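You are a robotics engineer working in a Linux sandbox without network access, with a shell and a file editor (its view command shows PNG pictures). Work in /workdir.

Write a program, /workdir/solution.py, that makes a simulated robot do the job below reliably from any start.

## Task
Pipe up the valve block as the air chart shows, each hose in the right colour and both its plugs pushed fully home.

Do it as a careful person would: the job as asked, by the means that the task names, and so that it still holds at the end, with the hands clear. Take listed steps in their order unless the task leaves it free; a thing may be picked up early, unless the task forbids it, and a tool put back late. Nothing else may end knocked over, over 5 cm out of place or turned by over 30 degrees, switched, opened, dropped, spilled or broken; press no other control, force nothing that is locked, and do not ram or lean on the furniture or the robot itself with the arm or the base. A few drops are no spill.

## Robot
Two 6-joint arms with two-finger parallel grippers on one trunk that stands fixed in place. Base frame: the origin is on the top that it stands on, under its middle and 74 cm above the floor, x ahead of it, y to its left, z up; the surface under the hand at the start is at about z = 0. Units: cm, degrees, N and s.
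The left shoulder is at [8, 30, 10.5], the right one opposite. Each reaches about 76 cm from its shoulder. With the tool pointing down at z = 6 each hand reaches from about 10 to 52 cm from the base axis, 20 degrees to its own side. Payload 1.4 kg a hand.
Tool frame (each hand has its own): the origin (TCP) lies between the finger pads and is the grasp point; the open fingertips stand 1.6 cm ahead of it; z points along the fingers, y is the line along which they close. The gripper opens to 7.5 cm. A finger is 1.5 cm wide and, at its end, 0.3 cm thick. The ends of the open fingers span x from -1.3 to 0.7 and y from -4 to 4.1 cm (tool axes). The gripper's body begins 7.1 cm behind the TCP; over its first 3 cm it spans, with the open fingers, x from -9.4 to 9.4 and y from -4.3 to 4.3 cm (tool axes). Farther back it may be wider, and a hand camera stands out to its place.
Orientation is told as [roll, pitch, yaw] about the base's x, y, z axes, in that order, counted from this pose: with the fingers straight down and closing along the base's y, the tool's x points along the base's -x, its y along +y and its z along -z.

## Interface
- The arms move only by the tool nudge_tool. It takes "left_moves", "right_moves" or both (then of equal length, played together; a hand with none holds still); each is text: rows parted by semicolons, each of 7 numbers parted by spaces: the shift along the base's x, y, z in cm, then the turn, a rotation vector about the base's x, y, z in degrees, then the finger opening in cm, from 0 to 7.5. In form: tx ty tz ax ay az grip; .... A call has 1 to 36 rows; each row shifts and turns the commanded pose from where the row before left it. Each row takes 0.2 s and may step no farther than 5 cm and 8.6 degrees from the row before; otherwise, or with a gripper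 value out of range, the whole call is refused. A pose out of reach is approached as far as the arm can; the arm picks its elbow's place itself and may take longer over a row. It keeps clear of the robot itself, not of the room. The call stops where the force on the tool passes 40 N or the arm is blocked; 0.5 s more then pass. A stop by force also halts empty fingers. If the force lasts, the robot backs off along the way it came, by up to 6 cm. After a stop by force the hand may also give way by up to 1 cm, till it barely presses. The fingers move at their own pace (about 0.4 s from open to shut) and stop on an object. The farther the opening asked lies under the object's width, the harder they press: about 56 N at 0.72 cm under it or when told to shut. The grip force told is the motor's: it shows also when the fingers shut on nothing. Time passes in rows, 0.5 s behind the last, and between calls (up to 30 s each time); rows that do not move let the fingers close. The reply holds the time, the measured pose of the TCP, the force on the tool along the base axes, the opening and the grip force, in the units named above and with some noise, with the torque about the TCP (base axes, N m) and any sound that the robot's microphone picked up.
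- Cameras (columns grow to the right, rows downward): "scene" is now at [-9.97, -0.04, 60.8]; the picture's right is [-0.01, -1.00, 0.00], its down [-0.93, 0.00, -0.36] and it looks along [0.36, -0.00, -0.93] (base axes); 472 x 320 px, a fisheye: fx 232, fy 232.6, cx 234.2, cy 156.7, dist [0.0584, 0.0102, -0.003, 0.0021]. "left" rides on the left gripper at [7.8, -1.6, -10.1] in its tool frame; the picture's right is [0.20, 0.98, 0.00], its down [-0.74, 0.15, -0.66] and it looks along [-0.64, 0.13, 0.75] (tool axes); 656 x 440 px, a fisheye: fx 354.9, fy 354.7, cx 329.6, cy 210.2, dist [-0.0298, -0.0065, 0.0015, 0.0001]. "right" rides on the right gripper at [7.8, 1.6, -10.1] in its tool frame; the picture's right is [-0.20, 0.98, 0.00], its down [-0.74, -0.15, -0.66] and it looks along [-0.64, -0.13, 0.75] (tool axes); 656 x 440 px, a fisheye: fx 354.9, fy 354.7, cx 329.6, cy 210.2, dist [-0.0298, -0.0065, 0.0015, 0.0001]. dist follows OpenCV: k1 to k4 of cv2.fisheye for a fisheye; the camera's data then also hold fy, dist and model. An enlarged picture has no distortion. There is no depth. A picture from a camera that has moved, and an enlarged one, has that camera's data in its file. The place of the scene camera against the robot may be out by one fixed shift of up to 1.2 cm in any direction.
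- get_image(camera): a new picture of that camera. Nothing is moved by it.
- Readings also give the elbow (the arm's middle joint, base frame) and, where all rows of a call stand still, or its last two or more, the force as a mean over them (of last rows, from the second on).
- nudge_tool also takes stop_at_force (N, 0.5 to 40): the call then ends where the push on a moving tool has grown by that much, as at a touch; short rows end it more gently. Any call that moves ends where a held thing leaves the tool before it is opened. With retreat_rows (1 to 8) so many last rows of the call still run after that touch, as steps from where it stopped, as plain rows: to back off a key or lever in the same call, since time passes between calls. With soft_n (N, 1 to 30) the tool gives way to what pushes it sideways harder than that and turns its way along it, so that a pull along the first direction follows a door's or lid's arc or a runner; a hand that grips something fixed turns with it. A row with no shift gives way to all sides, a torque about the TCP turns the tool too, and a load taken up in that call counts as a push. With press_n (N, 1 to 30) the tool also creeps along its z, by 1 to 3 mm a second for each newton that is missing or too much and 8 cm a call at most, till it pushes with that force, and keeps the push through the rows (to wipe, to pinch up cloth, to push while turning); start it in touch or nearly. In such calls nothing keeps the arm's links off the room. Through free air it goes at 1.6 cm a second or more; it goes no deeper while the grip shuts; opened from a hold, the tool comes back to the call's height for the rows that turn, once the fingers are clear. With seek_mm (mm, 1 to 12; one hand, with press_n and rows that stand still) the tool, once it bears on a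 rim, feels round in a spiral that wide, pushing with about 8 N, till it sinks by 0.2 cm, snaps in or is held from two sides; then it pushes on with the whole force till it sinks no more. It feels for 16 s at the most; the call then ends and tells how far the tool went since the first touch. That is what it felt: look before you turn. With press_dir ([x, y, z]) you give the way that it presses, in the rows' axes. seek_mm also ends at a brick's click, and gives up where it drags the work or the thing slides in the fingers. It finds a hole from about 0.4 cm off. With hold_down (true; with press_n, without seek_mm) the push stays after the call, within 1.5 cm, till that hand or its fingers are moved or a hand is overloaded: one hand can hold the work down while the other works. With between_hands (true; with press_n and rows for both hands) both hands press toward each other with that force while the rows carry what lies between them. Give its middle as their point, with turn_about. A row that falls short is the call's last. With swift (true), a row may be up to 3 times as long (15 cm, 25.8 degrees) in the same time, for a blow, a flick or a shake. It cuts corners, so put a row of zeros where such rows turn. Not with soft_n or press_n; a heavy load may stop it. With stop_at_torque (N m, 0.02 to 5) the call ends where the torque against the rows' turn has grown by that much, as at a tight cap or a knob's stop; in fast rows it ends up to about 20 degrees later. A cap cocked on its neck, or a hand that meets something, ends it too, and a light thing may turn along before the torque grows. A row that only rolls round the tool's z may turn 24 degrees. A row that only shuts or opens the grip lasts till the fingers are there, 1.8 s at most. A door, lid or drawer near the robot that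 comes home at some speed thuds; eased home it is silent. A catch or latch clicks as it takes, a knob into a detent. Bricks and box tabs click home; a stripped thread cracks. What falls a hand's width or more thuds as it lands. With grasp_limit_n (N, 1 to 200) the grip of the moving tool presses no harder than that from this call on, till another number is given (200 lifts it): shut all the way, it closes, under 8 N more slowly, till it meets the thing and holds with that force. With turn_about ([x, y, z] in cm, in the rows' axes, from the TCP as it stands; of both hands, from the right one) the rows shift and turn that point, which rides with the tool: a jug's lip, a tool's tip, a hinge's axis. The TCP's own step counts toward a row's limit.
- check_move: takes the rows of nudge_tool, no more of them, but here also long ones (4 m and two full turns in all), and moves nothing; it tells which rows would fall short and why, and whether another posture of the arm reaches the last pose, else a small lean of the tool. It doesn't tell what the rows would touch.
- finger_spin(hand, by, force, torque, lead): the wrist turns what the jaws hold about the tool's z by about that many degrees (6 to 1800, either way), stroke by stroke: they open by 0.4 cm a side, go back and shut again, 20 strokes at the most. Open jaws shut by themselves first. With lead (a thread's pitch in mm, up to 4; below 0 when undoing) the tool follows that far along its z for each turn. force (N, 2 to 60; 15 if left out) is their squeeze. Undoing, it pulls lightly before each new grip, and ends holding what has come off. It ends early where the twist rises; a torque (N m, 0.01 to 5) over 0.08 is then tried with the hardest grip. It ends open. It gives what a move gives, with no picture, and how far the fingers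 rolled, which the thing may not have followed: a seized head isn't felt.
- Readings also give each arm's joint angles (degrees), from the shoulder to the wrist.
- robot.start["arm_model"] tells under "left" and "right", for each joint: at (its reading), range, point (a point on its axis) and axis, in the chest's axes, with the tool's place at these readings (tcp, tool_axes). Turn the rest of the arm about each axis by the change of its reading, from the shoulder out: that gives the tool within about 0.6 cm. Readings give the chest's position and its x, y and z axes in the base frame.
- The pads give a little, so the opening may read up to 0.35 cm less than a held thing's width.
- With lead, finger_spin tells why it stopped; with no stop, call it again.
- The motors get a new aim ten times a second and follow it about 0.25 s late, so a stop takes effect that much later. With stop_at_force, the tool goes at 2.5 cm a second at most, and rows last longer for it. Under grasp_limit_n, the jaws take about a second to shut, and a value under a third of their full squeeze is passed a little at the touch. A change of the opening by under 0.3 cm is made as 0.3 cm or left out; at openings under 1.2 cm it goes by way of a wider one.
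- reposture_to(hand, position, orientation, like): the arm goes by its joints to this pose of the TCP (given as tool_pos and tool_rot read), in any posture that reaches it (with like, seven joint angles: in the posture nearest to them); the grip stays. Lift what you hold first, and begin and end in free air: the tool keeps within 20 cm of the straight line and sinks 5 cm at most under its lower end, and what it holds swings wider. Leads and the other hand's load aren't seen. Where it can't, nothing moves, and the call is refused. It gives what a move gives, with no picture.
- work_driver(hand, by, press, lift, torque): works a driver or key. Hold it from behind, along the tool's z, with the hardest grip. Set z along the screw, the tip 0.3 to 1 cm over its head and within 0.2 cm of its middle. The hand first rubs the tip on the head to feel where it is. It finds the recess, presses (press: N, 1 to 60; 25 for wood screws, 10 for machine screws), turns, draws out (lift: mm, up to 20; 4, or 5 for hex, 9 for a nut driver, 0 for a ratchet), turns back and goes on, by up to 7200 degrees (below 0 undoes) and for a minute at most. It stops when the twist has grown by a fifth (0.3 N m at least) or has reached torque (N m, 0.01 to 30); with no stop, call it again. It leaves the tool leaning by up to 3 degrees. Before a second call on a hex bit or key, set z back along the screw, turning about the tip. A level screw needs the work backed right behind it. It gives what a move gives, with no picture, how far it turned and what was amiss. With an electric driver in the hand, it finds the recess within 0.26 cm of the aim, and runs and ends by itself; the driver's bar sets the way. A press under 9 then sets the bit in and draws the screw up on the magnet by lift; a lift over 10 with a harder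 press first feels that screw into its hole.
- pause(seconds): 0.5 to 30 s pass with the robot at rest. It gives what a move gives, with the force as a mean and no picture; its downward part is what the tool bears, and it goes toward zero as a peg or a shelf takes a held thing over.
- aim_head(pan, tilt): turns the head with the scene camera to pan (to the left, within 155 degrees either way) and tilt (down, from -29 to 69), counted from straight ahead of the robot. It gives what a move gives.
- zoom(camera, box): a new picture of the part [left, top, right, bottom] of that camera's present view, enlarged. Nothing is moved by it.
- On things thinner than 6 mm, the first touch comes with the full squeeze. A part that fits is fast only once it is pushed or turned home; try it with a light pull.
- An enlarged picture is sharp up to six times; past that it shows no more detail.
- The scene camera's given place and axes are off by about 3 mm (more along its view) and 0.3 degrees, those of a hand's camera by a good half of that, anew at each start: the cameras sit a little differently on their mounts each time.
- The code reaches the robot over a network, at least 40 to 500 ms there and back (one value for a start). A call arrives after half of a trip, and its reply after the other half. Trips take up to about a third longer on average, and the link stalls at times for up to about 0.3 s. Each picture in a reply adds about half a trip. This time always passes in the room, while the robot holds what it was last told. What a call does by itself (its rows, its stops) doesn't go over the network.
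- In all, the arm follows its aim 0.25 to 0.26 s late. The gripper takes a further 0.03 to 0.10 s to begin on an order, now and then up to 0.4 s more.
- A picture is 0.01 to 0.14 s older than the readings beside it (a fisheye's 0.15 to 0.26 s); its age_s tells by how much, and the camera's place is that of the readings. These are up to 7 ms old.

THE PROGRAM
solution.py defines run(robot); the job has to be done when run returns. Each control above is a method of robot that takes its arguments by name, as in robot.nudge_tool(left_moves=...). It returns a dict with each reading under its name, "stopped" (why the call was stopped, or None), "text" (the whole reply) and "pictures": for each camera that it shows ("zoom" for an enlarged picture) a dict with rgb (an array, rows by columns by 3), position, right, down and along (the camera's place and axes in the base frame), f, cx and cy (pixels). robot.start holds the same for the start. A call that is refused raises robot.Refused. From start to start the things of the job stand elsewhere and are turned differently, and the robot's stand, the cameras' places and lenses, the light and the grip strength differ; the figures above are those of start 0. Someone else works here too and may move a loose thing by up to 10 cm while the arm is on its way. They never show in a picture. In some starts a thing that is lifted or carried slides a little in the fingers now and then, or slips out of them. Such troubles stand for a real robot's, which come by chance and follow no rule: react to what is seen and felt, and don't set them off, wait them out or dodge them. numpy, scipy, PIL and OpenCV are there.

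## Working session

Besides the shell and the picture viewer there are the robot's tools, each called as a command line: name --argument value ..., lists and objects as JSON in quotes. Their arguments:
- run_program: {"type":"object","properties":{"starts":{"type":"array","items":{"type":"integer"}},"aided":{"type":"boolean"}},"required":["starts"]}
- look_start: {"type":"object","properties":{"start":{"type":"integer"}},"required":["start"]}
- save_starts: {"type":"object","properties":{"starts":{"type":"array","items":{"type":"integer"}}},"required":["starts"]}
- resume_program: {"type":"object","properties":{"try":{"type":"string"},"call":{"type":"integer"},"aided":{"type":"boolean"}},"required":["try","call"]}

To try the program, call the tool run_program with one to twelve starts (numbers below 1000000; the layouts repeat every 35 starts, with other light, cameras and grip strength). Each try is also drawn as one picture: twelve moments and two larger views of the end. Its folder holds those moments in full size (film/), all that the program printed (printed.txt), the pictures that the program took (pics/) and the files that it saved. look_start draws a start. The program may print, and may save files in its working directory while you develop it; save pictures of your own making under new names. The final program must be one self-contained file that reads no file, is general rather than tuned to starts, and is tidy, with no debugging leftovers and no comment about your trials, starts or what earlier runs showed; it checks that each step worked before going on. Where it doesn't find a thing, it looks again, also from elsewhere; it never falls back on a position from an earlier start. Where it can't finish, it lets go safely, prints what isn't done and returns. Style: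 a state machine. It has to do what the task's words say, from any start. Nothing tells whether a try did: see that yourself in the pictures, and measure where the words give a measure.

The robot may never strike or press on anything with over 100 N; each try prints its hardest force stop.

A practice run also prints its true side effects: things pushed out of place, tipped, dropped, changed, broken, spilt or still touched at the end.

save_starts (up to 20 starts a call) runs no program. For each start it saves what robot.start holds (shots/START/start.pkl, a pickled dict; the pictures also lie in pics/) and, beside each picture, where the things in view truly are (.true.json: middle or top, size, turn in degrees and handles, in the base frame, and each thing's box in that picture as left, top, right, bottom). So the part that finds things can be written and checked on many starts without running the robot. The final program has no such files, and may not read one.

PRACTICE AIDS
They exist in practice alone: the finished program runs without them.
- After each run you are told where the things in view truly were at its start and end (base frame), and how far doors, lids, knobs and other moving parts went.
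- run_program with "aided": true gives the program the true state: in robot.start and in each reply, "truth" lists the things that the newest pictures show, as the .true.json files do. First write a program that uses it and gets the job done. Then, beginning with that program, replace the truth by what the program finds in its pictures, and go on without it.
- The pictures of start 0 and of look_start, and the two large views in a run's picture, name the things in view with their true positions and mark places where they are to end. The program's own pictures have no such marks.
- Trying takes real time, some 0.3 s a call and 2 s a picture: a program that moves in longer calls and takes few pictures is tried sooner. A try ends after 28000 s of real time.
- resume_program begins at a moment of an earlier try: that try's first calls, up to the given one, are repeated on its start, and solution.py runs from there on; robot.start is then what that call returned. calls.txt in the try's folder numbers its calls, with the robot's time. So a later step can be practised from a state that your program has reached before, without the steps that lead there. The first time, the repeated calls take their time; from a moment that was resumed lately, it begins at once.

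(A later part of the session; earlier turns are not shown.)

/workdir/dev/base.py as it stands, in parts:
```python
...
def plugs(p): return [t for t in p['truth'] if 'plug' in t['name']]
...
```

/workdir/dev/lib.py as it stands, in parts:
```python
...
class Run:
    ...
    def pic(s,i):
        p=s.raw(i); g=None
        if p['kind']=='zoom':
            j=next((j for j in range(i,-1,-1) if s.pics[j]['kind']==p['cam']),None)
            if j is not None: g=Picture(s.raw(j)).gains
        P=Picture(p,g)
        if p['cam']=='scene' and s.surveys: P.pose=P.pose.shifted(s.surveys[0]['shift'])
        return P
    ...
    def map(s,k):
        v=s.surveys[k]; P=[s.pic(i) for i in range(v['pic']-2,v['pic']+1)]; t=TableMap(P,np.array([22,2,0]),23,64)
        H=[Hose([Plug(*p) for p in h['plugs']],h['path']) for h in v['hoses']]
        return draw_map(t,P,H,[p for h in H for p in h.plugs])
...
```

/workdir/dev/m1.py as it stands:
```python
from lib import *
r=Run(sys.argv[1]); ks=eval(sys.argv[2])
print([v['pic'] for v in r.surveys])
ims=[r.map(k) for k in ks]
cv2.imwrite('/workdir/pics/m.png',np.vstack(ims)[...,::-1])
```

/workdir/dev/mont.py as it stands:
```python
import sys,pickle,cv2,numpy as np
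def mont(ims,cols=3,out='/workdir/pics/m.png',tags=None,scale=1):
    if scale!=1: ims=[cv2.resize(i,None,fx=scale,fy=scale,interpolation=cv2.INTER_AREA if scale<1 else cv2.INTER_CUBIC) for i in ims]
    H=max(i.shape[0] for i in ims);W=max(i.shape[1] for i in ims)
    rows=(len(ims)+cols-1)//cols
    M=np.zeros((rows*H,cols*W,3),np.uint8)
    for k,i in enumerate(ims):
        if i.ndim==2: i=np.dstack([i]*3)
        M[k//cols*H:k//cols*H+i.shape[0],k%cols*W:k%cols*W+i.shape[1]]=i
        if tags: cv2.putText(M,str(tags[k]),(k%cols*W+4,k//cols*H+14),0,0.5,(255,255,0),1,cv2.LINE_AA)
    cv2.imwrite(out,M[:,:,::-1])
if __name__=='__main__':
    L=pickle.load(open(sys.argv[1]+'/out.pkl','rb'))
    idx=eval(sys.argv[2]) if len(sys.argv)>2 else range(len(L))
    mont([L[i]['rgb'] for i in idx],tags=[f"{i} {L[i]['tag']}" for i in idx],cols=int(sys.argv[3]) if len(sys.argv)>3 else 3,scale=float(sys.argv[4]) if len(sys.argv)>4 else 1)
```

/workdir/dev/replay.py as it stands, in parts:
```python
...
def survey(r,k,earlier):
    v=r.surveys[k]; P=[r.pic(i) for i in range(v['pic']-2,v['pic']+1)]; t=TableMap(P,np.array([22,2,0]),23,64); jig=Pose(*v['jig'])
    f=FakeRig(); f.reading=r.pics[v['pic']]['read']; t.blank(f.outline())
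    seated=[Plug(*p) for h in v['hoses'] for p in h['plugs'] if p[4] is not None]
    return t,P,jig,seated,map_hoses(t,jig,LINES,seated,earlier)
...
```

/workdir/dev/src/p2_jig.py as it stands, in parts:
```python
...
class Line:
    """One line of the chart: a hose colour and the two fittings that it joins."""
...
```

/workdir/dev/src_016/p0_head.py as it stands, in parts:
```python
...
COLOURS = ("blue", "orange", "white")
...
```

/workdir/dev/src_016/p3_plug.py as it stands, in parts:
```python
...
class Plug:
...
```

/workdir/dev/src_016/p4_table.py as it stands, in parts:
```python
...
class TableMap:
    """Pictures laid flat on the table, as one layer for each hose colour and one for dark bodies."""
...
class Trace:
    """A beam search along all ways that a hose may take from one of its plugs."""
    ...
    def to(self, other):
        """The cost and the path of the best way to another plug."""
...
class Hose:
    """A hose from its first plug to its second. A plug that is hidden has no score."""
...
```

```bash
cd /workdir/dev; python sumlog.py 016_start11 016_start13 016_start3 016_start6 | cut -c1-150
```

```text
== 016_start11
14 MOVE fit 0.08 left blue [29.13  8.65  0.7 ] -97.50 port 2 (0, 0) 
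     align n8 [-0.23 -0.08  0.09]  0:3 3:5 6:9 9:13 11.5:16 <-0.01 -0.18 -0.04> 0:0 <-0.01>
     align n6 [-0.33  0.03  0.17]  0:2 3:4 6:7 9:7 11.5:14 <1.08 0.03 0.03> 14:18 16:17* 17:23 0:3 <1.57>
90 MOVE fit 0.18 left blue [27.01 36.91  0.7 ] 67.50 port 1 (0, 0) 
     align n6 [-0.31  0.05  0.07]  0:2 3:3 6:5 9:8 11.5:9 <1.01 0.07 -0.> 14:18 16:19* 17:27 0:-0 <1.66>
137 MOVE fit 0.97 right orange [31.6  -0.05  0.7 ] 90.00 port 5 (0, -14) 
     align n7 [-0.27  0.01  0.03]  0:2 3:2 6:6 9:5 11.5:14 <1.06 0.07 0.05> 14:18 16:18* 17:23 0:3 <1.54>
186 MOVE fit 0.23 right orange [ 30.73 -31.84   0.7 ] -52.50 port 8 (0, 0) 
     align n9 [-0.11  0.01  0.14]  0:2 3:2 6:6 9:5 11.5:14 <1.06 0.06 0.06> 14:15* 15:24 0:3 <1.55>
238 MOVE fit 0.08 right orange [22.21  5.11  0.7 ] 67.50 port 6 (0, 0) 
     align n5 [-0.39  0.03  0.11]  0:1 3:2 6:5 9:6 11.5:11 <0.97 0.01 0.03> 14:17 16:14* 17:21 0:1 <1.53>
283 MOVE shift 6.25 right orange [ 13.26 -33.13   0.7 ] -105.00 port None (0.0, 0.0) 
300 MOVE shift 4.21 right orange [ 17.73 -34.15   0.7 ] -97.50 port None (0.0, 0.0) 
317 MOVE shift 3.57 right orange [ 18.46 -34.93   0.7 ] -105.00 port None (0.0, 0.0) 
334 MOVE shift 3.59 right orange [ 18.06 -35.33   0.7 ] -105.00 port None (0.0, 0.0) 
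351 MOVE shift 3.79 right orange [ 17.86 -35.13   0.7 ] -105.00 port None (0.0, 0.0) 
368 MOVE shift 3.59 right orange [ 18.06 -35.33   0.7 ] -105.00 port None (0.0, 0.0) 
385 MOVE shift 3.77 right orange [ 17.26 -35.13   0.7 ] -105.00 port None (0.0, 0.0) 
402 MOVE fit 0.34 right white [ 20.8  -36.55   0.7 ] -90.00 port 9 (0, 0) 
     align n5 [-0.43 -0.01  0.16]  0:2 3:3 6:5 9:6 11.5:17 <1.34 -0. -0.02> 14:11* 15:23 0:-3 <1.8>
445 MOVE fit 0.00 right white [17.53  5.35  0.7 ] 97.50 port 4 (0, 0) 
     align n5 [-0.33  0.01  0.04]  0:1 3:1 6:5 9:7 11.5:11 <1.13 0.07 0.04> 14:13 16:17 18:18* 19:20 0:0 <1.67>
491 MOVE shift 2.87 right orange [ 17.33 -34.15   0.7 ] -97.50 port None (0.0, 0.0) 
    [495 850s p214] SNAG a pose is out of reach 
504 MOVE shift 3.77 right orange [ 17.33 -34.15   0.7 ] -97.50 port None (0.0, 0.0) 
521 MOVE fit 4.07 right orange [ 19.73 -34.75   0.7 ] -97.50 port 7 (0, -14) 
     align n7 [-0.22  0.02  0.03]  0:2 3:1 6:5 9:6 11.5:9 <0.9 0.05 0.06> 14:17 16:18* 17:26 0:-1 <1.57>
570 MOVE fit 0.04 left blue [11.46 -2.13  0.7 ] -105.00 port 3 (0, 0) 
     align n8 [-0.22 -0.04  0.04]  0:2 3:3 6:6 9:6 11.5:13 <1.05 0.04 0.04> 14:16 16:14* 17:21 0:2 <1.58>
623 MOVE shift 4.00 left blue [14.19 29.91  0.7 ] 112.50 port None (0.0, 0.0) 
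640 MOVE fit 1.25 left blue [22.47 32.35  0.7 ] 82.50 port 0 (-15, 0) 
     align n7 [-0.19 -0.03  0.14]  0:5 3:7 6:7 9:14 11.5:18 <-0.03 -0.03 0.01> 0:-0 <0.24>
     align n4 [-0.52  0.06  0.17]  0:2 3:3 6:5 9:4 11.5:14 <1.12 0.05 -0.01> 14:14* 15:24 0:-1 <1.62>
== 016_start13
14 MOVE fit 2.11 right orange [ 32.73 -34.15   0.7 ] -97.50 port 7 (15, 14) 
     align n5 [-0.41 -0.05  0.06]  0:3 3:3 6:6 9:8 11.5:17 <1.06 0.07 0.04> 14:16* 15:24 0:2 <1.51>
58 MOVE fit 2.20 left orange [34.24  7.73  0.7 ] 37.50 port 6 (0, -14) 
     align n5 [-0.4  -0.06  0.14]  0:2 3:2 6:5 9:7 11.5:11 <0.95 -0.01 0.05> 14:13 16:15 18:19 20:18* 21:23 0:4 <1.5>
107 MOVE fit 0.00 right white [23.4  23.95  0.7 ] 90.00 port 4 (0, 0) 
     align n5 [-0.4  -0.06  0.07]  0:2 3:2 6:5 9:7 11.5:11 <1.14 -0.01 0.02> 14:16 16:18 18:16* 19:22 0:3 <1.67>
155 MOVE fit 0.34 right white [ 23.61 -35.91   0.7 ] -67.50 port 9 (0, 0) 
     align n6 [-0.28  0.01  0.12]  0:2 3:1 6:4 9:7 11.5:9 <1.03 0.03 0.02> 14:17 16:18* 17:24 0:-4 <1.72>
201 MOVE shift 1.55 left blue [19.8  32.15  0.7 ] 90.00 port None (0.0, 0.0) 
218 MOVE fit 0.04 left blue [18.06  0.47  0.7 ] -105.00 port 3 (0, 0) 
     align n6 [-0.34  0.05  0.04]  0:3 3:3 6:5 9:9 11.5:14 <-0.15 0.14 -0.16> 0:0 <-0.15>
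     align n9 [-0.18 -0.01  0.09]  0:1 3:2 6:4 9:6 11.5:8 <0.75 -0.04 0.07> 14:16 16:19 18:18* 19:23 0:3 <1.41>
295 MOVE shift 1.99 left blue [19.8  32.95  0.7 ] 90.00 port None (0.0, 0.0) 
312 MOVE fit 0.25 left blue [25.67 35.75  0.7 ] 82.50 port 0 (0, 0) 
     align n5 [-0.36 -0.05  0.12]  0:2 3:5 6:7 9:4 11.5:14 <0.92 -0.01 0.05> 14:13* 15:22 0:1 <1.44>
358 MOVE shift 4.63 right blue [16.2  37.35  0.7 ] 90.00 port None (0.0, 0.0) 
375 MOVE fit 0.18 left blue [18.93 39.75  0.7 ] 97.50 port 1 (0, 0) 
     align n6 [-0.36 -0.04  0.05]  0:4 3:3 6:5 9:5 11.5:15 <0.94 -0.01 0.05> 14:14* 15:22 0:2 <1.42>
421 MOVE shift 3.01 left blue [14.6  -2.75  0.7 ] -90.00 port None (0.0, 0.0) 
438 MOVE shift 2.42 left blue [14.53 -4.35  0.7 ] -97.50 port None (0.0, 0.0) 
455 MOVE fit 0.08 left blue [17.   -5.75  0.7 ] -90.00 port 2 (0, 0) 
     align n6 [-0.28 -0.05  0.09]  0:1 3:1 6:4 9:7 11.5:8 <0.94 -0.03 0.03> 14:17 16:19 18:16* 19:22 0:-0 <1.55>
505 MOVE fit 0.04 right orange [13.4   5.95  0.7 ] 90.00 port 5 (0, 0) 
     align n5 [-0.34 -0.06  0.08]  0:2 3:2 6:5 9:7 11.5:8 <0.83 0.02 0.05> 14:14 16:17 18:17* 19:23 0:1 <1.51>
551 MOVE shift 4.60 right orange [ 11.79 -27.51   0.7 ] -112.50 port None (0.0, 0.0) 
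    [557 1018s p238] SNAG the fingers have missed the hose 
566 MOVE shift 6.60 left orange [ 11.79 -27.31   0.7 ] -112.50 port None (0.0, 0.0) 
583 MOVE shift 6.55 left orange [ 11.59 -26.91   0.7 ] -112.50 port None (0.0, 0.0) 
600 MOVE fit 1.23 right orange [ 22.74 -30.13   0.7 ] -75.00 port 8 (15, 0) 
     align n5 [-0.44 -0.03  0.08]  0:3 3:5 6:8 9:10 11.5:19 <1.12 0.04 0.02> 14:18* 15:24 0:-0 <1.51>
== 016_start3
14 MOVE fit 0.97 left blue [33.27  7.25  0.7 ] -82.50 port 3 (0, 14) 
     align n10 [-0.2  -0.09  0.09]  0:1 3:3 6:3 9:6 11.5:8 <0.36 0.04 0.11> 14:9 16:16 18:16* 19:22 0:2 <1.49>
70 MOVE fit 0.25 left blue [27.54 33.73  0.7 ] 75.00 port 0 (0, 0) 
     align n6 [-0.34 -0.09  0.13]  0:3 3:2 6:7 9:5 11.5:13 <0.91 0. -0.01> 14:12* 15:22 0:2 <1.42>
116 MOVE fit 1.68 right orange [32.13 -9.45  0.7 ] 97.50 port 5 (0, -14) 
     align n10 [-0.13 -0.08  0.07]  0:2 3:3 6:6 9:7 11.5:8 <0.35 0.08 0.11> 14:11 16:18 18:17* 19:23 0:2 <1.47>
172 MOVE fit 0.23 right orange [ 27.81 -33.51   0.7 ] -67.50 port 8 (0, 0) 
     align n6 [-0.27 -0.02  0.07]  0:5 3:8 6:8 9:11 11.5:13* <1.38 0.07 0.08> 12.5:21 0:4 <1.39>
217 MOVE fit 0.08 right orange [11.19  4.91  0.7 ] 112.50 port 6 (0, 0) 
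     align n5 [-0.32  0.01  0.19]  0:3 3:3 6:5 9:9 11.5:11 <-0.2 -0.08 -0.2> 0:-0 <-0.21>
     align n5 [-0.49  0.05  0.07]  0:3 3:5 6:6 9:7 11.5:15 <0.91 0.09 0.07> 14:17* 15:21 0:5 <1.39>
282 MOVE shift 4.34 right orange [ 12.39 -33.51   0.7 ] -112.50 port None (0.0, 0.0) 
299 MOVE shift 2.85 right orange [ 18.33 -36.75   0.7 ] -97.50 port None (0.0, 0.0) 
316 MOVE fit 0.41 right orange [ 21.93 -37.95   0.7 ] -97.50 port 7 (0, 0) 
     align n6 [-0.31  0.    0.06]  0:4 3:2 6:7 9:6 11.5:13 <0.89 0.08 0.08> 14:19 16:19* 17:25 0:2 <1.38>
365 MOVE fit 0.95 left blue [25.34 29.33  0.7 ] 75.00 port 1 (0, 0) 
     align n8 [-0.23 -0.02  0.12]  0:2 3:3 6:6 9:8 11.5:15 <0.96 0. 0.03> 14:20 16:20* 17:27 0:1 <1.45>
416 MOVE shift 4.93 left blue [18.6  -8.95  0.7 ] -90.00 port None (0.0, 0.0) 
433 MOVE shift 5.09 left blue [18.47 -5.75  0.7 ] -82.50 port None (0.0, 0.0) 
450 MOVE fit 0.08 left blue [13.86 -4.13  0.7 ] -105.00 port 2 (0, 0) 
     align n7 [-0.22 -0.03  0.04]  0:1 3:3 6:6 9:8 11.5:15 <1.07 0.07 0.01> 14:19 16:18* 17:23 0:5 <1.55>
501 MOVE shift 2.58 left white [19.   33.75  0.7 ] 90.00 port None (0.0, 0.0) 
    [504 848s p220] SNAG the hose is not where it was 
513 MOVE shift 3.38 left white [19.   33.75  0.7 ] 90.00 port None (0.0, 0.0) 
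530 MOVE fit 0.00 left white [19.66 40.33  0.7 ] 105.00 port 4 (0, 0) 
     align n5 [-0.54  0.02  0.11]  0:3 3:5 6:7 9:9 11.5:13 <-0.08 0.21 -0.12> 0:0 <-0.08>
     align n6 [-0.27  0.02  0.08]  0:1 3:4 6:5 9:7 11.5:13 <1.01 0.06 0.04> 14:16 16:16* 17:21 0:3 <1.52>
599 MOVE shift 4.76 left white [ 12.94 -31.13   0.7 ] -75.00 port None (0.0, 0.0) 
616 MOVE shift 4.49 left white [ 14.93 -35.35   0.7 ] -97.50 port None (0.0, 0.0) 
633 MOVE fit 0.34 right white [ 25.27 -33.08   0.7 ] -60.00 port 9 (0, 0) 
     align n6 [-0.24 -0.01  0.13]  0:3 3:1 6:7 9:7 11.5:17 <1.03 0.02 0.07> 14:16* 15:25 0:-1 <1.49>
== 016_start6
14 MOVE fit 0.97 right orange [32.27 -5.85  0.7 ] 82.50 port 5 (0, -14) 
     align n5 [-0.36  0.03  0.17]  0:2 3:2 6:4 9:7 11.5:8 <0.79 0.05 0.06> 14:16 16:19 18:18* 19:22 0:2 <1.45>
62 MOVE fit 0.23 right orange [ 24.54 -32.93   0.7 ] -75.00 port 8 (0, 0) 
     align n5 [-0.37 -0.06  0.08]  0:2 3:4 6:7 9:8 11.5:18 <1.03 0.08 0.05> 14:19* 15:26 0:1 <1.45>
106 MOVE fit 0.08 right orange [21.6   7.55  0.7 ] 90.00 port 6 (0, 0) 
     align n5 [-0.39 -0.06  0.05]  0:3 3:4 6:4 9:10 11.5:13 <-0.15 -0.17 -0.11> 0:-0 <-0.15>
     align n7 [-0.25 -0.01  0.07]  0:2 3:1 6:6 9:7 11.5:9 <0.81 0.06 0.06> 14:15 16:16* 17:22 0:2 <1.46>
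176 MOVE shift 3.02 right orange [ 19.47 -34.95   0.7 ] -82.50 port None (0.0, 0.0) 
193 MOVE fit 1.13 right orange [ 20.8  -34.95   0.7 ] -90.00 port 7 (0, 0) 
     align n5 [-0.44 -0.03  0.07]  0:4 3:2 6:4 9:9 11.5:14 <-0.17 -0.08 -0.2> 0:-0 <0.03>
     align n6 [-0.35  0.03  0.03]  0:3 3:1 6:6 9:8 11.5:18 <1.06 0.06 0.04> 14:17* 15:24 0:2 <1.49>
260 MOVE fit 0.97 left blue [30.73  2.85  0.7 ] -97.50 port 3 (0, 14) 
     align n5 [-0.34 -0.01  0.08]  0:2 3:1 6:5 9:7 11.5:7 <0.79 -0.01 0.07> 14:15 16:17 18:17* 19:22 0:1 <1.47>
306 MOVE fit 2.41 left blue [31.88 34.28  0.7 ] 60.00 port 0 (0, -14) 
     align n6 [-0.25  0.    0.15]  0:2 3:1 6:3 9:7 11.5:8 <0.79 -0.01 0.06> 14:20 16:17* 17:24 0:1 <1.44>
353 MOVE fit 0.00 right white [19.2  18.75  0.7 ] 90.00 port 4 (0, 0) 
     align n6 [-0.32  0.06  0.06]  0:2 3:2 6:7 9:7 11.5:13 <1.04 0.05 0.03> 14:18 16:18* 17:20 0:6 <1.55>
402 MOVE shift 4.68 left white [ 16.14 -35.93   0.7 ] -75.00 port None (0.0, 0.0) 
419 MOVE shift 4.11 left white [ 16.87 -34.75   0.7 ] -82.50 port None (0.0, 0.0) 
436 MOVE shift 3.59 left white [ 18.94 -32.93   0.7 ] -75.00 port None (0.0, 0.0) 
453 MOVE shift 3.64 left white [ 20.01 -31.51   0.7 ] -67.50 port None (0.0, 0.0) 
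470 MOVE fit 0.34 right white [ 22.67 -30.68   0.7 ] -60.00 port 9 (0, 0) 
     align n8 [-0.27 -0.09  0.12]  0:1 3:4 6:8 9:7 11.5:18 <1.08 0.03 0.05> 14:13* 15:23 0:-0 <1.51>
519 MOVE fit 2.11 left blue [25.19 43.11  0.7 ] 112.50 port 1 (-15, -14) 
     align n8 [-0.15 -0.03  0.1 ]  0:3 3:1 6:6 9:8 11.5:15 <1. -0.02 0.08> 14:16* 15:21 0:1 <1.48>
571 MOVE shift 12.77 right blue [35.33 -4.84  0.7 ] -52.50 port None (0.0, 0.0) 
    [578 982s p249] SNAG stopped in row 10 (right hand): the force on the tool changed by as much as was asked; the commanded pose now lies on the row
589 MOVE shift 11.96 left blue [32.21 -9.31  0.7 ] -67.50 port None (0.0, 0.0) 
606 MOVE fit 0.08 left blue [16.93 -7.95  0.7 ] -97.50 port 2 (0, 0) 
     align n6 [-0.25  0.07  0.08]  0:1 3:2 6:4 9:5 11.5:12 <1. 0.06 0.01> 14:18 16:16* 17:22 0:3 <1.55>
```

```bash
cd /workdir/dev; python m1.py 016_start11 "[6,7,8]"; grep -n "MOVE shift" ../runs/016_start11/log.txt | cut -c1-240; sed -n '/^\[317 /,/^\[334 /p' ../runs/016_start11/log.txt | cut -c1-200
```

```text
[10, 43, 63, 84, 107, 126, 133, 140, 147, 154, 161, 168, 175, 194, 213, 220, 227, 248, 271, 278]
425:[283 402s p126] MOVE shift 6.25 right orange [ 13.26 -33.13   0.7 ] -105.00 port None (0.0, 0.0) grip [ 21.43 -15.04   1.18] [51.24  8.    0.  ] goal [ 23.69 -17.56   2.08]
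456:[300 441s p133] MOVE shift 4.21 right orange [ 17.73 -34.15   0.7 ] -97.50 port None (0.0, 0.0) grip [ 21.4  -18.03   1.18] [76.74  8.    0.  ] goal [ 24.39 -21.82   2.08]
487:[317 484s p140] MOVE shift 3.57 right orange [ 18.46 -34.93   0.7 ] -105.00 port None (0.0, 0.0) grip [ 21.58 -20.97   1.18] [70.74  8.    0.  ] goal [ 25.14 -24.75   2.08]
518:[334 526s p147] MOVE shift 3.59 right orange [ 18.06 -35.33   0.7 ] -105.00 port None (0.0, 0.0) grip [ 21.53 -21.6    1.18] [67.74  8.    0.  ] goal [ 25.3  -25.27   2.08]
549:[351 568s p154] MOVE shift 3.79 right orange [ 17.86 -35.13   0.7 ] -105.00 port None (0.0, 0.0) grip [ 21.46 -21.59   1.18] [67.74  8.    0.  ] goal [ 25.33 -25.22   2.08]
580:[368 610s p161] MOVE shift 3.59 right orange [ 18.06 -35.33   0.7 ] -105.00 port None (0.0, 0.0) grip [ 21.54 -21.65   1.18] [67.74  8.    0.  ] goal [ 25.3  -25.32   2.08]
611:[385 651s p168] MOVE shift 3.77 right orange [ 17.26 -35.13   0.7 ] -105.00 port None (0.0, 0.0) grip [ 21.4  -21.72   1.18] [66.24  8.    0.  ] goal [ 25.5  -25.17   2.08]
788:[491 836s p213] MOVE shift 2.87 right orange [ 17.33 -34.15   0.7 ] -97.50 port None (0.0, 0.0) grip [ 19.16 -22.67   1.13] [67.74 25.    0.  ] goal [ 22.5  -26.63   2.03]
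817:[504 861s p220] MOVE shift 3.77 right orange [ 17.33 -34.15   0.7 ] -97.50 port None (0.0, 0.0) grip [ 20.96 -19.02   1.18] [69.24  8.    0.  ] goal [ 23.19 -22.61   2.08]
1013:[623 1058s p271] MOVE shift 4.00 left blue [14.19 29.91  0.7 ] 112.50 port None (0.0, 0.0) grip [19.1  16.81  1.18] [-65.76   8.     0.  ] goal [24.42 20.16  2.08]
[317 484s p140]   hose blue [1, 2] sure
[317 484s p140]   hose orange [5, 8] sure
[317 484s p140]   hose blue [(11.5, -2.1, -105, 0.99), (16.5, 35.9, 82, 0.98)] sure
[317 484s p140]   hose orange [6, (18.5, -34.9, -105, 0.81)] sure
[317 484s p140]   hose white [(16.5, 12.7, 98, 0.95), (21.1, -36.5, -83, 0.77)] sure
[317 484s p140]   TRUE b(16.2,35.7,0.7) b(36.8,18.0,4.5) b(36.8,8.0,4.5) b(11.2,-2.0,0.7) o(36.8,-4.0,4.5) o(36.8,-8.0,4.5) o(36.8,-23.0,4.5) o(18.3,-34.5,0.7) w(16.4,13.0,0.6) w(20.3,-36.0,0.6)
[317 484s p140] STATE plan
[317 484s p140] MOVE shift 3.57 right orange [ 18.46 -34.93   0.7 ] -105.00 port None (0.0, 0.0) grip [ 21.58 -20.97   1.18] [70.74  8.    0.  ] goal [ 25.14 -24.75   2.08]
[317 484s p140] STATE approach
[318 496s p140]    . right n 36 [25.95, -17.14, 16.32] [-1.5, -27.9, 37.5] F [-0.1, 0.4, 1.3] w 2.76  
[319 498s p140]    . right n 9 [21.56, -21.42, 6.34] [-0.3, -7.3, 70.1] F [0.2, 0.1, 1.5] w 2.76  
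[319 498s p140] STATE take_hose
[320 498s p141] offset [-0.13  1.26  0.  ] 0.64
[321 500s p141]    . right n 3 [21.48, -19.78, 3.92] [0.1, -8.2, 71.6] F [0.4, -0.3, 0.8] w 2.76  
[322 503s p141]    . right n 15 [21.37, -19.75, 1.63] [0.2, -8.2, 70.8] F [1.2, -0.1, 1.2] w 2.76 {'stop_at_force': 5} ["stopped in row 12 (right hand): the force on the tool changed by as much as was
[323 504s p141]    . right n 2 [21.33, -19.71, 1.64] [0.3, -8.2, 70.8] F [0.35, 0.33, 0.45] w 0.34  
[323 504s p141] STATE shift
[324 511s p141]    . right n 12 [25.22, -24.56, 4.16] [0.1, -8.4, 90.0] F [-0.7, -0.3, 1.0] w 0.34 {'stop_at_force': 12} 
[325 513s p141]    . right n 7 [25.21, -24.68, 2.53] [0.0, -8.3, 90.8] F [0.1, 0.6, 0.3] w 0.34 {'stop_at_force': 5} 
[325 513s p141] STATE release
[326 515s p141]    . right n 2 [25.23, -24.71, 2.49] [0.0, -8.3, 91.0] F [0.06, 0.1, 0.9] w 2.85  
[326 515s p141] STATE withdraw
[327 522s p141]    . right n 36 [19.12, -54.56, 18.43] [-0.5, -29.3, -61.5] F [-0.6, 1.9, -1.0] w 2.85  
[328 526s p141]    . right n 17 [-21.59, -57.63, 19.08] [-0.2, -29.9, -134.4] F [1.9, 1.5, -1.3] w 2.85  
[328 526s p141] STATE check_fittings
[331 526s p144] port 1 1.64 bore 0.23 collar 0.62 1.53
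[331 526s p144] port 2 1.62 bore 0.23 collar 0.63 1.51
[331 526s p144] port 5 1.62 bore 0.18 collar 0.66 1.53
[331 526s p144] port 8 1.64 bore 0.20 collar 0.66 1.53
[331 526s p144] port 6 1.64 bore 0.22 collar 0.66 1.53
[331 526s p144] STATE survey
[334 526s p147]   hose blue [1, 2] sure
```

View /workdir/pics/m.png

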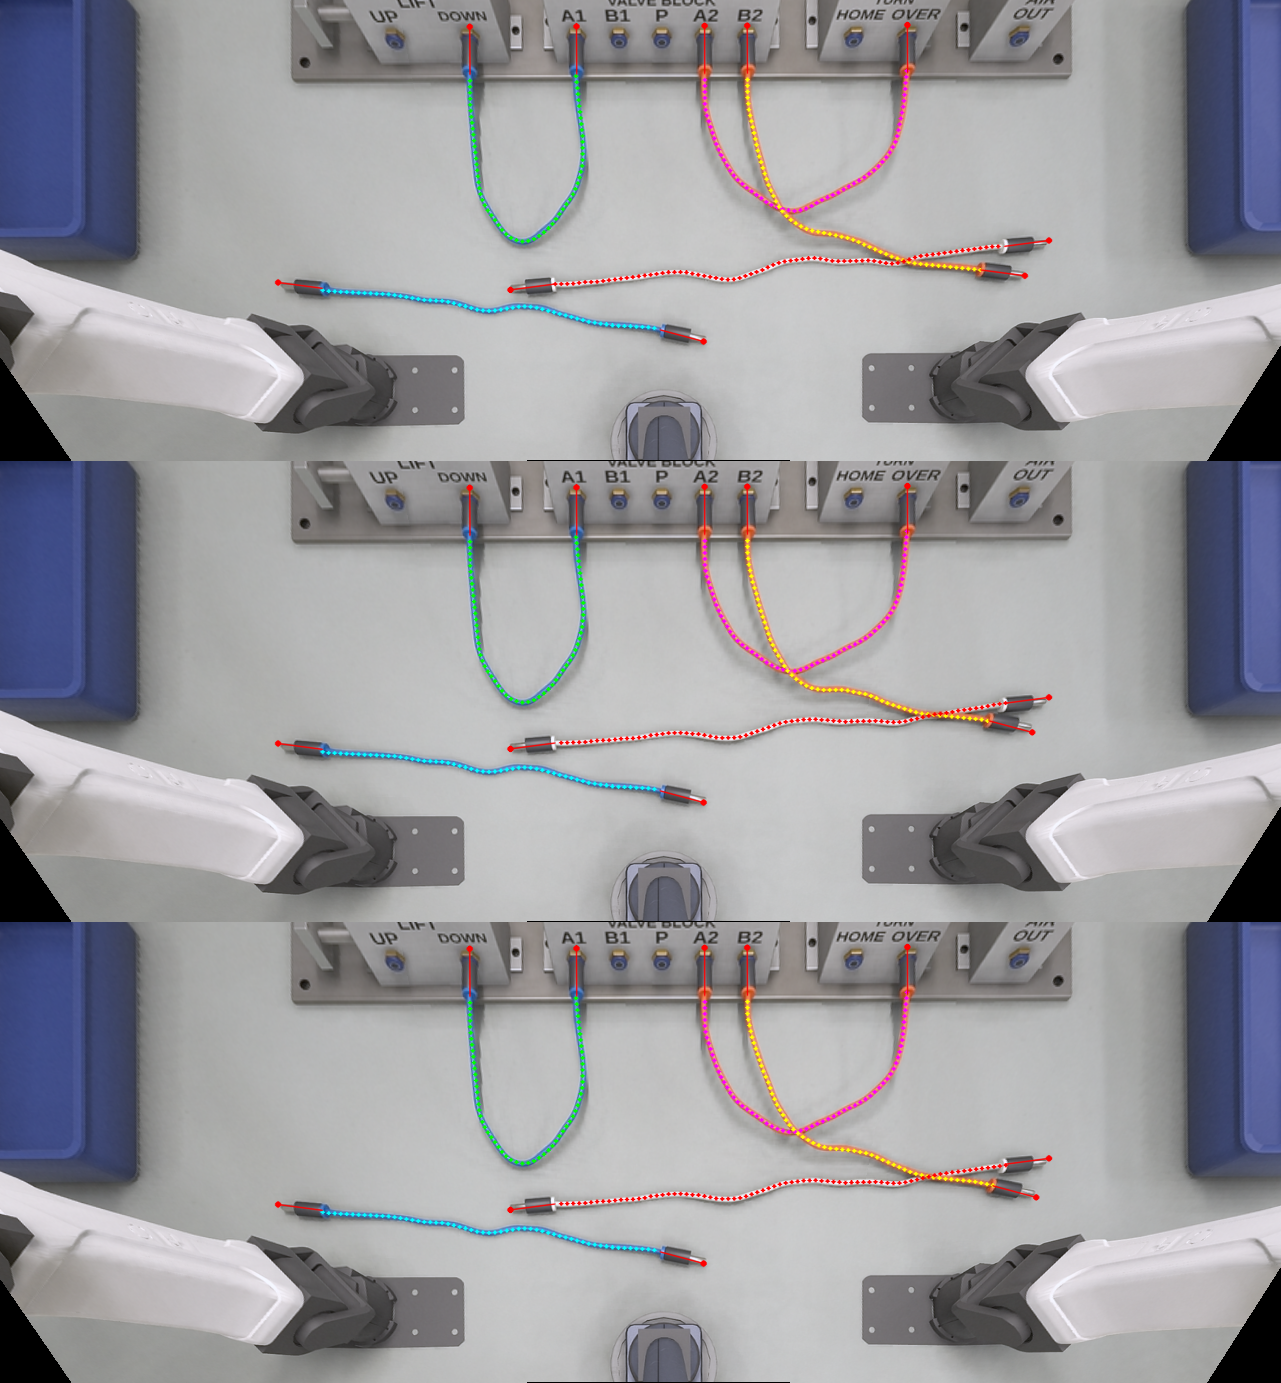

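```bash
cd /workdir/dev; cat replay.py; cat > t27.py <<'E'
from lib import *
from multiprocessing import Pool
cv2.setNumThreads(1)
LINES=[Line('white',(4,9)),Line('blue',(1,2)),Line('blue',(0,3)),Line('orange',(5,8)),Line('orange',(6,7))]
def one(name):
    r=Run(name); out=[]; last=None
    for k,v in enumerate(r.surveys):
        H=[Hose([Plug(*p) for p in h['plugs']],h['path']) for h in v['hoses']]
        seated={p.port:p for h in H for p in h.plugs if p.port is not None}
        if set(seated)==last: continue
        last=set(seated)
        P=[r.pic(i) for i in range(v['pic']-2,v['pic']+1)]; t=TableMap(P,np.array([22,2,0]),23,64); o=[]
        for L in LINES[1:]:
            if all(p in seated for p in L.ports):
                tr=Trace(t,seated[L.ports[0]]); others=[p for h in H for p in h.plugs if p.colour==L.colour and p.port not in L.ports and p.score]
                o.append('%s %.0f/%s'%(L.ports,tr.to(seated[L.ports[1]])[0],min([round(tr.to(p)[0]) for p in others],default='-')))
        out.append('%s %d n%d %s'%(name[4:],k,len(seated),' '.join(o)))
    return out
with Pool(2) as p:
    for o in p.map(one,[d[14:] for d in sorted(glob.glob('/workdir/runs/'+sys.argv[1]))]): print('\n'.join(o[2:]))
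E
time python t27.py '016*'
```

```text
"""replays the surveys of runs through the present map_hoses and planner"""
from lib import *
import re
LINES=[Line('white',(4,9)),Line('blue',(1,2)),Line('blue',(0,3)),Line('orange',(5,8)),Line('orange',(6,7))]
class FakeRig:
    outline=Rig.outline
def survey(r,k,earlier):
    v=r.surveys[k]; P=[r.pic(i) for i in range(v['pic']-2,v['pic']+1)]; t=TableMap(P,np.array([22,2,0]),23,64); jig=Pose(*v['jig'])
    f=FakeRig(); f.reading=r.pics[v['pic']]['read']; t.blank(f.outline())
    seated=[Plug(*p) for h in v['hoses'] for p in h['plugs'] if p[4] is not None]
    return t,P,jig,seated,map_hoses(t,jig,LINES,seated,earlier)
def truth(r,k):
    v=r.surveys[k]; T={}
    for p in r.pics[v['pic']-2:v['pic']+1]:
        for t in p['truth'] or []:
            if 'plug' in t['name']: T[tuple(t['centre'])]=t['name'].split()[0]
    return T
def one(name,plan=True):
    r=Run(name); earlier={c:[] for c in COLOURS}; out=[]
    for k in range(len(r.surveys)):
        t,P,jig,seated,H=survey(r,k,earlier); T=truth(r,k); msg=[]
        for h in H:
            if not h.sure and h.loose(): msg.append('unsure-'+h.colour[0])
            for p in h.loose():
                d=min([np.linalg.norm(np.array(c)[:2]-p.middle[:2]) for c,n in T.items() if n==p.colour and c[2]<4]+[99])
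                if T and (d>2 or not p.score): msg.append('%s(%.0f,%.0f) s%.2f d%.1f'%(p.colour[0],*p.middle[:2],p.score,d))
        if len(H)<5: msg.append('only %d'%len(H))
        m=None
        if plan:
            t0=time.time(); m=Planner(Room(jig,t,[p.port for p in seated]),LINES,H,[],0).next_move()
            m=('%s %.1f %s %s (%.0f,%.0f) %s %s %.1fs'%(m.kind,m.cost,m.side,m.plug.colour,*m.plug.middle[:2],m.port,m.style if m.kind=='fit' else (m.grip.pos[:2],m.goal.pos[:2]),time.time()-t0)) if m else 'NONE'
        out.append('%s %2d n%d %s   %s'%(name[4:],k,len(seated),m,' ; '.join(msg)))
    return out
if __name__=='__main__':
    import multiprocessing as mp
    names=sorted(d[14:] for d in glob.glob('/workdir/runs/'+sys.argv[1]))
    with mp.Pool(4) as pool:
        for o in pool.imap(one,names): print('\n'.join(o))
start1 3 n2 (0, 3) 5/413
start1 4 n3 (0, 3) 5/7
start1 6 n4 (1, 2) 6/8 (0, 3) 5/7
start1 7 n5 (1, 2) 6/8 (0, 3) 5/6
start1 9 n6 (1, 2) 7/8 (0, 3) 5/7 (5, 8) 7/11
start1 10 n7 (1, 2) 6/8 (0, 3) 5/7 (5, 8) 9/13
start1 13 n8 (1, 2) 6/8 (0, 3) 5/6 (5, 8) 8/10 (6, 7) 10/11
start1 14 n9 (1, 2) 6/8 (0, 3) 5/6 (5, 8) 8/9 (6, 7) 11/10
start10 2 n2 (0, 3) 5/54
start10 3 n3 (0, 3) 5/13
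start10 4 n4 (1, 2) 7/8 (0, 3) 5/7
start10 5 n5 (1, 2) 6/8 (0, 3) 5/7
start10 6 n6 (1, 2) 6/7 (0, 3) 5/7 (5, 8) 5/50
start10 7 n7 (1, 2) 6/7 (0, 3) 5/6 (5, 8) 5/16
start10 9 n8 (1, 2) 6/8 (0, 3) 5/7 (5, 8) 5/7 (6, 7) 7/6
start10 11 n9 (1, 2) 6/8 (0, 3) 5/7 (5, 8) 5/7 (6, 7) 7/6
start11 2 n2 (1, 2) 7/413
start11 3 n3 (1, 2) 7/413
start11 4 n4 (1, 2) 7/413 (5, 8) 10/416
start11 5 n5 (1, 2) 7/413 (5, 8) 11/13
start11 13 n6 (1, 2) 7/413 (5, 8) 10/11
start11 14 n7 (1, 2) 7/413 (5, 8) 9/9
start11 17 n8 (1, 2) 7/413 (5, 8) 9/12 (6, 7) 12/11
start11 18 n9 (1, 2) 7/8 (5, 8) 9/12 (6, 7) 12/11
start12 2 n2 (6, 7) 10/12
start12 3 n3 (6, 7) 8/10
start12 4 n4 (5, 8) 7/10 (6, 7) 9/8
start12 5 n5 (5, 8) 7/10 (6, 7) 9/8
start12 8 n6 (5, 8) 7/10 (6, 7) 9/8
start12 12 n7 (5, 8) 7/10 (6, 7) 9/8
start12 53 n8 (0, 3) 4/53 (5, 8) 7/10 (6, 7) 9/8
start12 55 n9 (0, 3) 4/7 (5, 8) 7/10 (6, 7) 9/8
start13 2 n2 (6, 7) 7/414
start13 3 n3 (6, 7) 7/414
start13 4 n4 (6, 7) 7/414
start13 6 n5 (6, 7) 7/414
start13 8 n6 (0, 3) 4/410 (6, 7) 7/414
start13 10 n7 (0, 3) 5/14 (6, 7) 7/414
start13 13 n8 (1, 2) 6/7 (0, 3) 5/6 (6, 7) 7/414
start13 14 n9 (1, 2) 6/7 (0, 3) 5/6 (6, 7) 7/3
start3 2 n2 (0, 3) 4/10
start3 3 n3 (0, 3) 4/10
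start3 4 n4 (0, 3) 4/11 (5, 8) 5/413
start3 5 n5 (0, 3) 4/63 (5, 8) 5/11
start3 8 n6 (0, 3) 4/30 (5, 8) 5/8 (6, 7) 7/6
start3 9 n7 (0, 3) 5/20 (5, 8) 5/8 (6, 7) 7/6
start3 12 n8 (1, 2) 5/6 (0, 3) 5/6 (5, 8) 5/7 (6, 7) 7/7
start3 15 n9 (1, 2) 5/6 (0, 3) 5/6 (5, 8) 5/8 (6, 7) 7/7
start4 5 n2 (5, 8) 5/280
start4 6 n3 (5, 8) 5/280
start4 7 n4 (0, 3) 5/71 (5, 8) 5/280
start4 8 n5 (0, 3) 5/69 (5, 8) 5/9
start4 9 n6 (0, 3) 5/69 (5, 8) 5/6 (6, 7) 9/6
start4 10 n7 (0, 3) 4/15 (5, 8) 5/6 (6, 7) 9/6
start4 12 n8 (1, 2) 7/8 (0, 3) 4/6 (5, 8) 5/6 (6, 7) 10/6
start4 13 n9 (1, 2) 7/8 (0, 3) 4/6 (5, 8) 5/6 (6, 7) 9/6
start5 2 n2 (5, 8) 4/411
start5 3 n3 (5, 8) 4/411
start5 4 n4 (5, 8) 4/411
start5 5 n5 (5, 8) 4/411
start5 6 n6 (0, 3) 4/333 (5, 8) 4/411
start5 7 n7 (0, 3) 4/11 (5, 8) 4/411
start5 8 n8 (1, 2) 6/8 (0, 3) 4/6 (5, 8) 4/411
start5 9 n9 (1, 2) 7/8 (0, 3) 5/7 (5, 8) 4/11
start6 2 n2 (5, 8) 5/10
start6 3 n3 (5, 8) 5/11
start6 5 n4 (5, 8) 5/7 (6, 7) 7/7
start6 6 n5 (5, 8) 5/7 (6, 7) 7/7
start6 7 n6 (0, 3) 4/52 (5, 8) 5/7 (6, 7) 7/7
start6 8 n7 (0, 3) 4/52 (5, 8) 5/7 (6, 7) 7/7
start6 13 n8 (0, 3) 5/52 (5, 8) 5/7 (6, 7) 7/7
start6 14 n9 (0, 3) 4/10 (5, 8) 5/7 (6, 7) 7/6
start7 2 n2 (1, 2) 7/25
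start7 3 n3 (1, 2) 7/25
start7 4 n4 (1, 2) 6/25 (6, 7) 8/20
start7 5 n5 (1, 2) 7/26 (6, 7) 7/6
start7 6 n6 (1, 2) 7/25 (5, 8) 5/8 (6, 7) 7/7
start7 7 n7 (1, 2) 7/18 (5, 8) 5/8 (6, 7) 7/7
start7 9 n8 (1, 2) 7/8 (0, 3) 4/7 (5, 8) 5/8 (6, 7) 7/7
start7 10 n9 (1, 2) 7/8 (0, 3) 4/7 (5, 8) 5/7 (6, 7) 7/7
start8 2 n2 (1, 2) 6/415
start8 3 n3 (1, 2) 6/415
start8 4 n4 (1, 2) 6/415 (6, 7) 7/415
start8 5 n5 (1, 2) 6/416 (6, 7) 7/415
start8 7 n6 (1, 2) 6/140 (6, 7) 16/423
start8 8 n7 (1, 2) 6/140 (6, 7) 14/13
start8 9 n8 (1, 2) 6/143 (5, 8) 5/7 (6, 7) 11/6
start8 12 n9 (1, 2) 7/13 (5, 8) 5/9 (6, 7) 11/9
start9 2 n2 (1, 2) 7/77
start9 3 n3 (1, 2) 7/15
start9 6 n4 (1, 2) 8/10 (0, 3) 5/7
start9 7 n5 (1, 2) 8/10 (0, 3) 5/7
start9 9 n6 (1, 2) 8/10 (0, 3) 5/7 (5, 8) 5/6
start9 10 n7 (1, 2) 8/10 (0, 3) 4/7 (5, 8) 5/10
start9 12 n8 (1, 2) 8/10 (0, 3) 4/7 (5, 8) 5/7 (6, 7) 6/6
start9 13 n9 (1, 2) 8/11 (0, 3) 5/7 (5, 8) 5/7 (6, 7) 6/6
real	0m38.578s
user	1m13.357s
sys	0m1.506s
```

```bash
cd /workdir/dev; cat > t28.py <<'E'
from replay import *
import lib
cv2.setNumThreads(1)
orig=lib.find_hoses
def one(name):
    r=Run(name); earlier={c:[] for c in COLOURS}; out=[]
    def fh(table,plugs,count,e):
        res=orig(table,plugs,count,e)
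        if count==2 and any(p.port is not None for p in plugs): out.append('%s %d %s %s'%(name[4:],k,plugs[0].colour,orig.debug[0]))
        return res
    lib.find_hoses=fh
    for k in range(min(len(r.surveys),14)): survey(r,k,earlier)
    return out
import multiprocessing as mp
with mp.Pool(2) as pool:
    for o in pool.imap(one,sorted(d[14:] for d in glob.glob('/workdir/runs/'+sys.argv[1]))): print('\n'.join(o))
E
time python t28.py '016*'
```

```text
multiprocessing.pool.RemoteTraceback: 
"""
Traceback (most recent call last):
  File "/workdir/dev/t28.py", line 12, in one
    for k in range(min(len(r.surveys),14)): survey(r,k,earlier)
                                            ~~~~~~^^^^^^^^^^^^^
  File "/workdir/dev/replay.py", line 11, in survey
    return t,P,jig,seated,map_hoses(t,jig,LINES,seated,earlier)
                          ~~~~~~~~~^^^^^^^^^^^^^^^^^^^^^^^^^^^^
  File "/workdir/dev/src/p4_table.py", line 240, in map_hoses
    found, earlier[colour] = find_hoses(table, plugs, count, earlier[colour])
                             ~~~~~~~~~~^^^^^^^^^^^^^^^^^^^^^^^^^^^^^^^^^^^^^^
  File "/workdir/dev/t28.py", line 9, in fh
    if count==2 and any(p.port is not None for p in plugs): out.append('%s %d %s %s'%(name[4:],k,plugs[0].colour,orig.debug[0]))
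                                                                                                                 ^^^^^^^^^^
AttributeError: 'function' object has no attribute 'debug'
"""

The above exception was the direct cause of the following exception:

Traceback (most recent call last):
  File "/workdir/dev/t28.py", line 16, in <module>
    for o in pool.imap(one,sorted(d[14:] for d in glob.glob('/workdir/runs/'+sys.argv[1]))): print('\n'.join(o))
             ~~~~~~~~~^^^^^^^^^^^^^^^^^^^^^^^^^^^^^^^^^^^^^^^^^^^^^^^^^^^^^^^^^^^^^^^^^^^^^
AttributeError: 'function' object has no attribute 'debug'

real	0m4.724s
user	0m8.685s
sys	0m0.354s
```

```bash
cd /workdir/dev; sed -i 's/orig.debug\[0\]/fh.debug[0]/' t28.py; time python t28.py '016*'
```

```text
start1 1 blue [(7.0, [(0, 2), (1, 3)]), (21.8, [(0, 3), (1, 2)]), (67.5, [(0, 2), (1, None)])]
start1 2 blue [(24.7, [(0, 2), (1, 3)]), (98.0, [(0, 2), (1, None)]), (98.4, [(0, 2), (3, None)])]
start1 7 orange [(24.9, [(0, 1), (2, 3)]), (44.7, [(0, 5), (2, 3)]), (46.2, [(0, 2), (1, 3)])]
start1 8 orange [(106.4, [(0, 2), (1, None)]), (112.3, [(0, 1), (2, None)]), (126.7, [(0, 1), (3, None)])]
start10 1 blue [(25.4, [(0, 1), (2, 3)]), (76.2, [(0, 5), (2, 3)]), (87.0, [(0, 1), (3, 4)])]
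start10 5 orange [(22.4, [(0, 1), (2, 3)]), (79.8, [(0, 1), (2, 4)]), (90.7, [(0, 2), (1, 4)])]
start11 1 blue [(18.2, [(0, 1), (2, 3)]), (92.1, [(0, None), (2, 3)]), (93.2, [(0, 1), (2, None)])]
start11 3 orange [(11.2, [(0, 2), (1, 3)]), (80.3, [(0, None), (1, 3)]), (82.3, [(0, 2), (1, None)])]
start12 1 orange [(24.4, [(0, 2), (1, 3)]), (43.3, [(0, 1), (2, 3)]), (83.0, [(0, 5), (1, 3)])]
start12 12 blue [(28.6, [(0, 3), (1, 2)]), (68.6, [(0, 3), (2, 4)]), (98.1, [(0, None), (1, 2)])]
start12 13 blue [(25.7, [(0, 2), (1, 3)]), (95.1, [(0, 2), (1, 4)]), (97.2, [(0, 1), (2, 3)])]
start13 1 orange [(18.4, [(0, 3), (1, 2)]), (89.7, [(0, None), (1, 2)]), (91.7, [(0, 3), (1, None)])]
start13 6 blue [(23.6, [(0, 1), (2, 3)]), (96.4, [(0, 2), (1, 4)]), (97.5, [(0, 1), (2, None)])]
start13 7 blue [(24.5, [(0, 2), (1, 3)]), (98.5, [(0, 2), (1, None)]), (99.0, [(0, None), (1, 3)])]
start3 1 blue [(21.0, [(0, 1), (2, 3)]), (40.8, [(0, 3), (1, 2)]), (62.5, [(0, 3), (1, 5)])]
start3 3 orange [(16.3, [(0, 2), (1, 3)]), (87.6, [(0, 2), (1, None)]), (88.9, [(0, 2), (3, None)])]
start4 1 orange [(8.6, [(0, 2), (1, 3)]), (17.5, [(0, 3), (1, 2)]), (67.5, [(0, 2), (1, None)])]
start4 2 orange [(29.4, [(0, 3), (1, 2)]), (36.5, [(0, 1), (2, 3)]), (80.2, [(0, 4), (1, 2)])]
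start4 3 orange [(31.9, [(0, 2), (1, 3)]), (53.8, [(0, 1), (2, 3)]), (96.7, [(0, 4), (1, 3)])]
start4 4 orange [(31.4, [(0, 2), (1, 3)]), (59.6, [(0, 1), (2, 3)]), (95.7, [(0, 4), (1, 3)])]
start4 6 blue [(14.0, [(0, 1), (2, 3)]), (76.6, [(0, 1), (2, 4)]), (87.8, [(0, None), (2, 3)])]
start5 1 orange [(17.7, [(0, 2), (1, 3)]), (80.6, [(0, 2), (1, None)]), (90.8, [(0, 2), (3, None)])]
start5 5 blue [(5.2, [(0, 2), (1, 3)]), (36.5, [(0, 3), (1, 2)]), (78.2, [(0, 2), (1, None)])]
start6 1 orange [(5.9, [(0, 1), (2, 3)]), (29.5, [(0, 2), (1, 3)]), (78.7, [(0, 1), (2, None)])]
start6 6 blue [(24.0, [(0, 1), (2, 3)]), (54.3, [(0, 5), (2, 3)]), (92.0, [(0, 1), (2, None)])]
start7 1 blue [(18.5, [(0, 1), (2, 3)]), (92.6, [(0, None), (2, 3)]), (94.4, [(0, 1), (2, None)])]
start7 3 orange [(6.5, [(0, 1), (2, 3)]), (47.3, [(0, 2), (1, 3)]), (76.5, [(0, 1), (2, None)])]
start8 1 blue [(94.0, [(0, 2), (1, None)]), (112.6, [(0, 2), (5, None)]), (118.8, [(0, 2), (4, None)])]
start8 3 orange [(26.2, [(0, 2), (1, 3)]), (99.2, [(0, None), (1, 3)]), (100.3, [(0, 2), (1, None)])]
start9 1 blue [(23.7, [(0, 1), (2, 3)]), (58.8, [(0, 2), (1, 4)]), (65.7, [(0, 1), (2, 4)])]
start9 7 orange [(25.5, [(0, 2), (1, 3)]), (43.0, [(0, 3), (1, 2)]), (47.8, [(0, 5), (1, 3)])]
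start9 8 orange [(26.1, [(0, 2), (1, 3)]), (44.3, [(0, 3), (1, 2)]), (52.4, [(0, 2), (1, 5)])]
real	2m55.141s
user	5m42.657s
sys	0m2.278s
```

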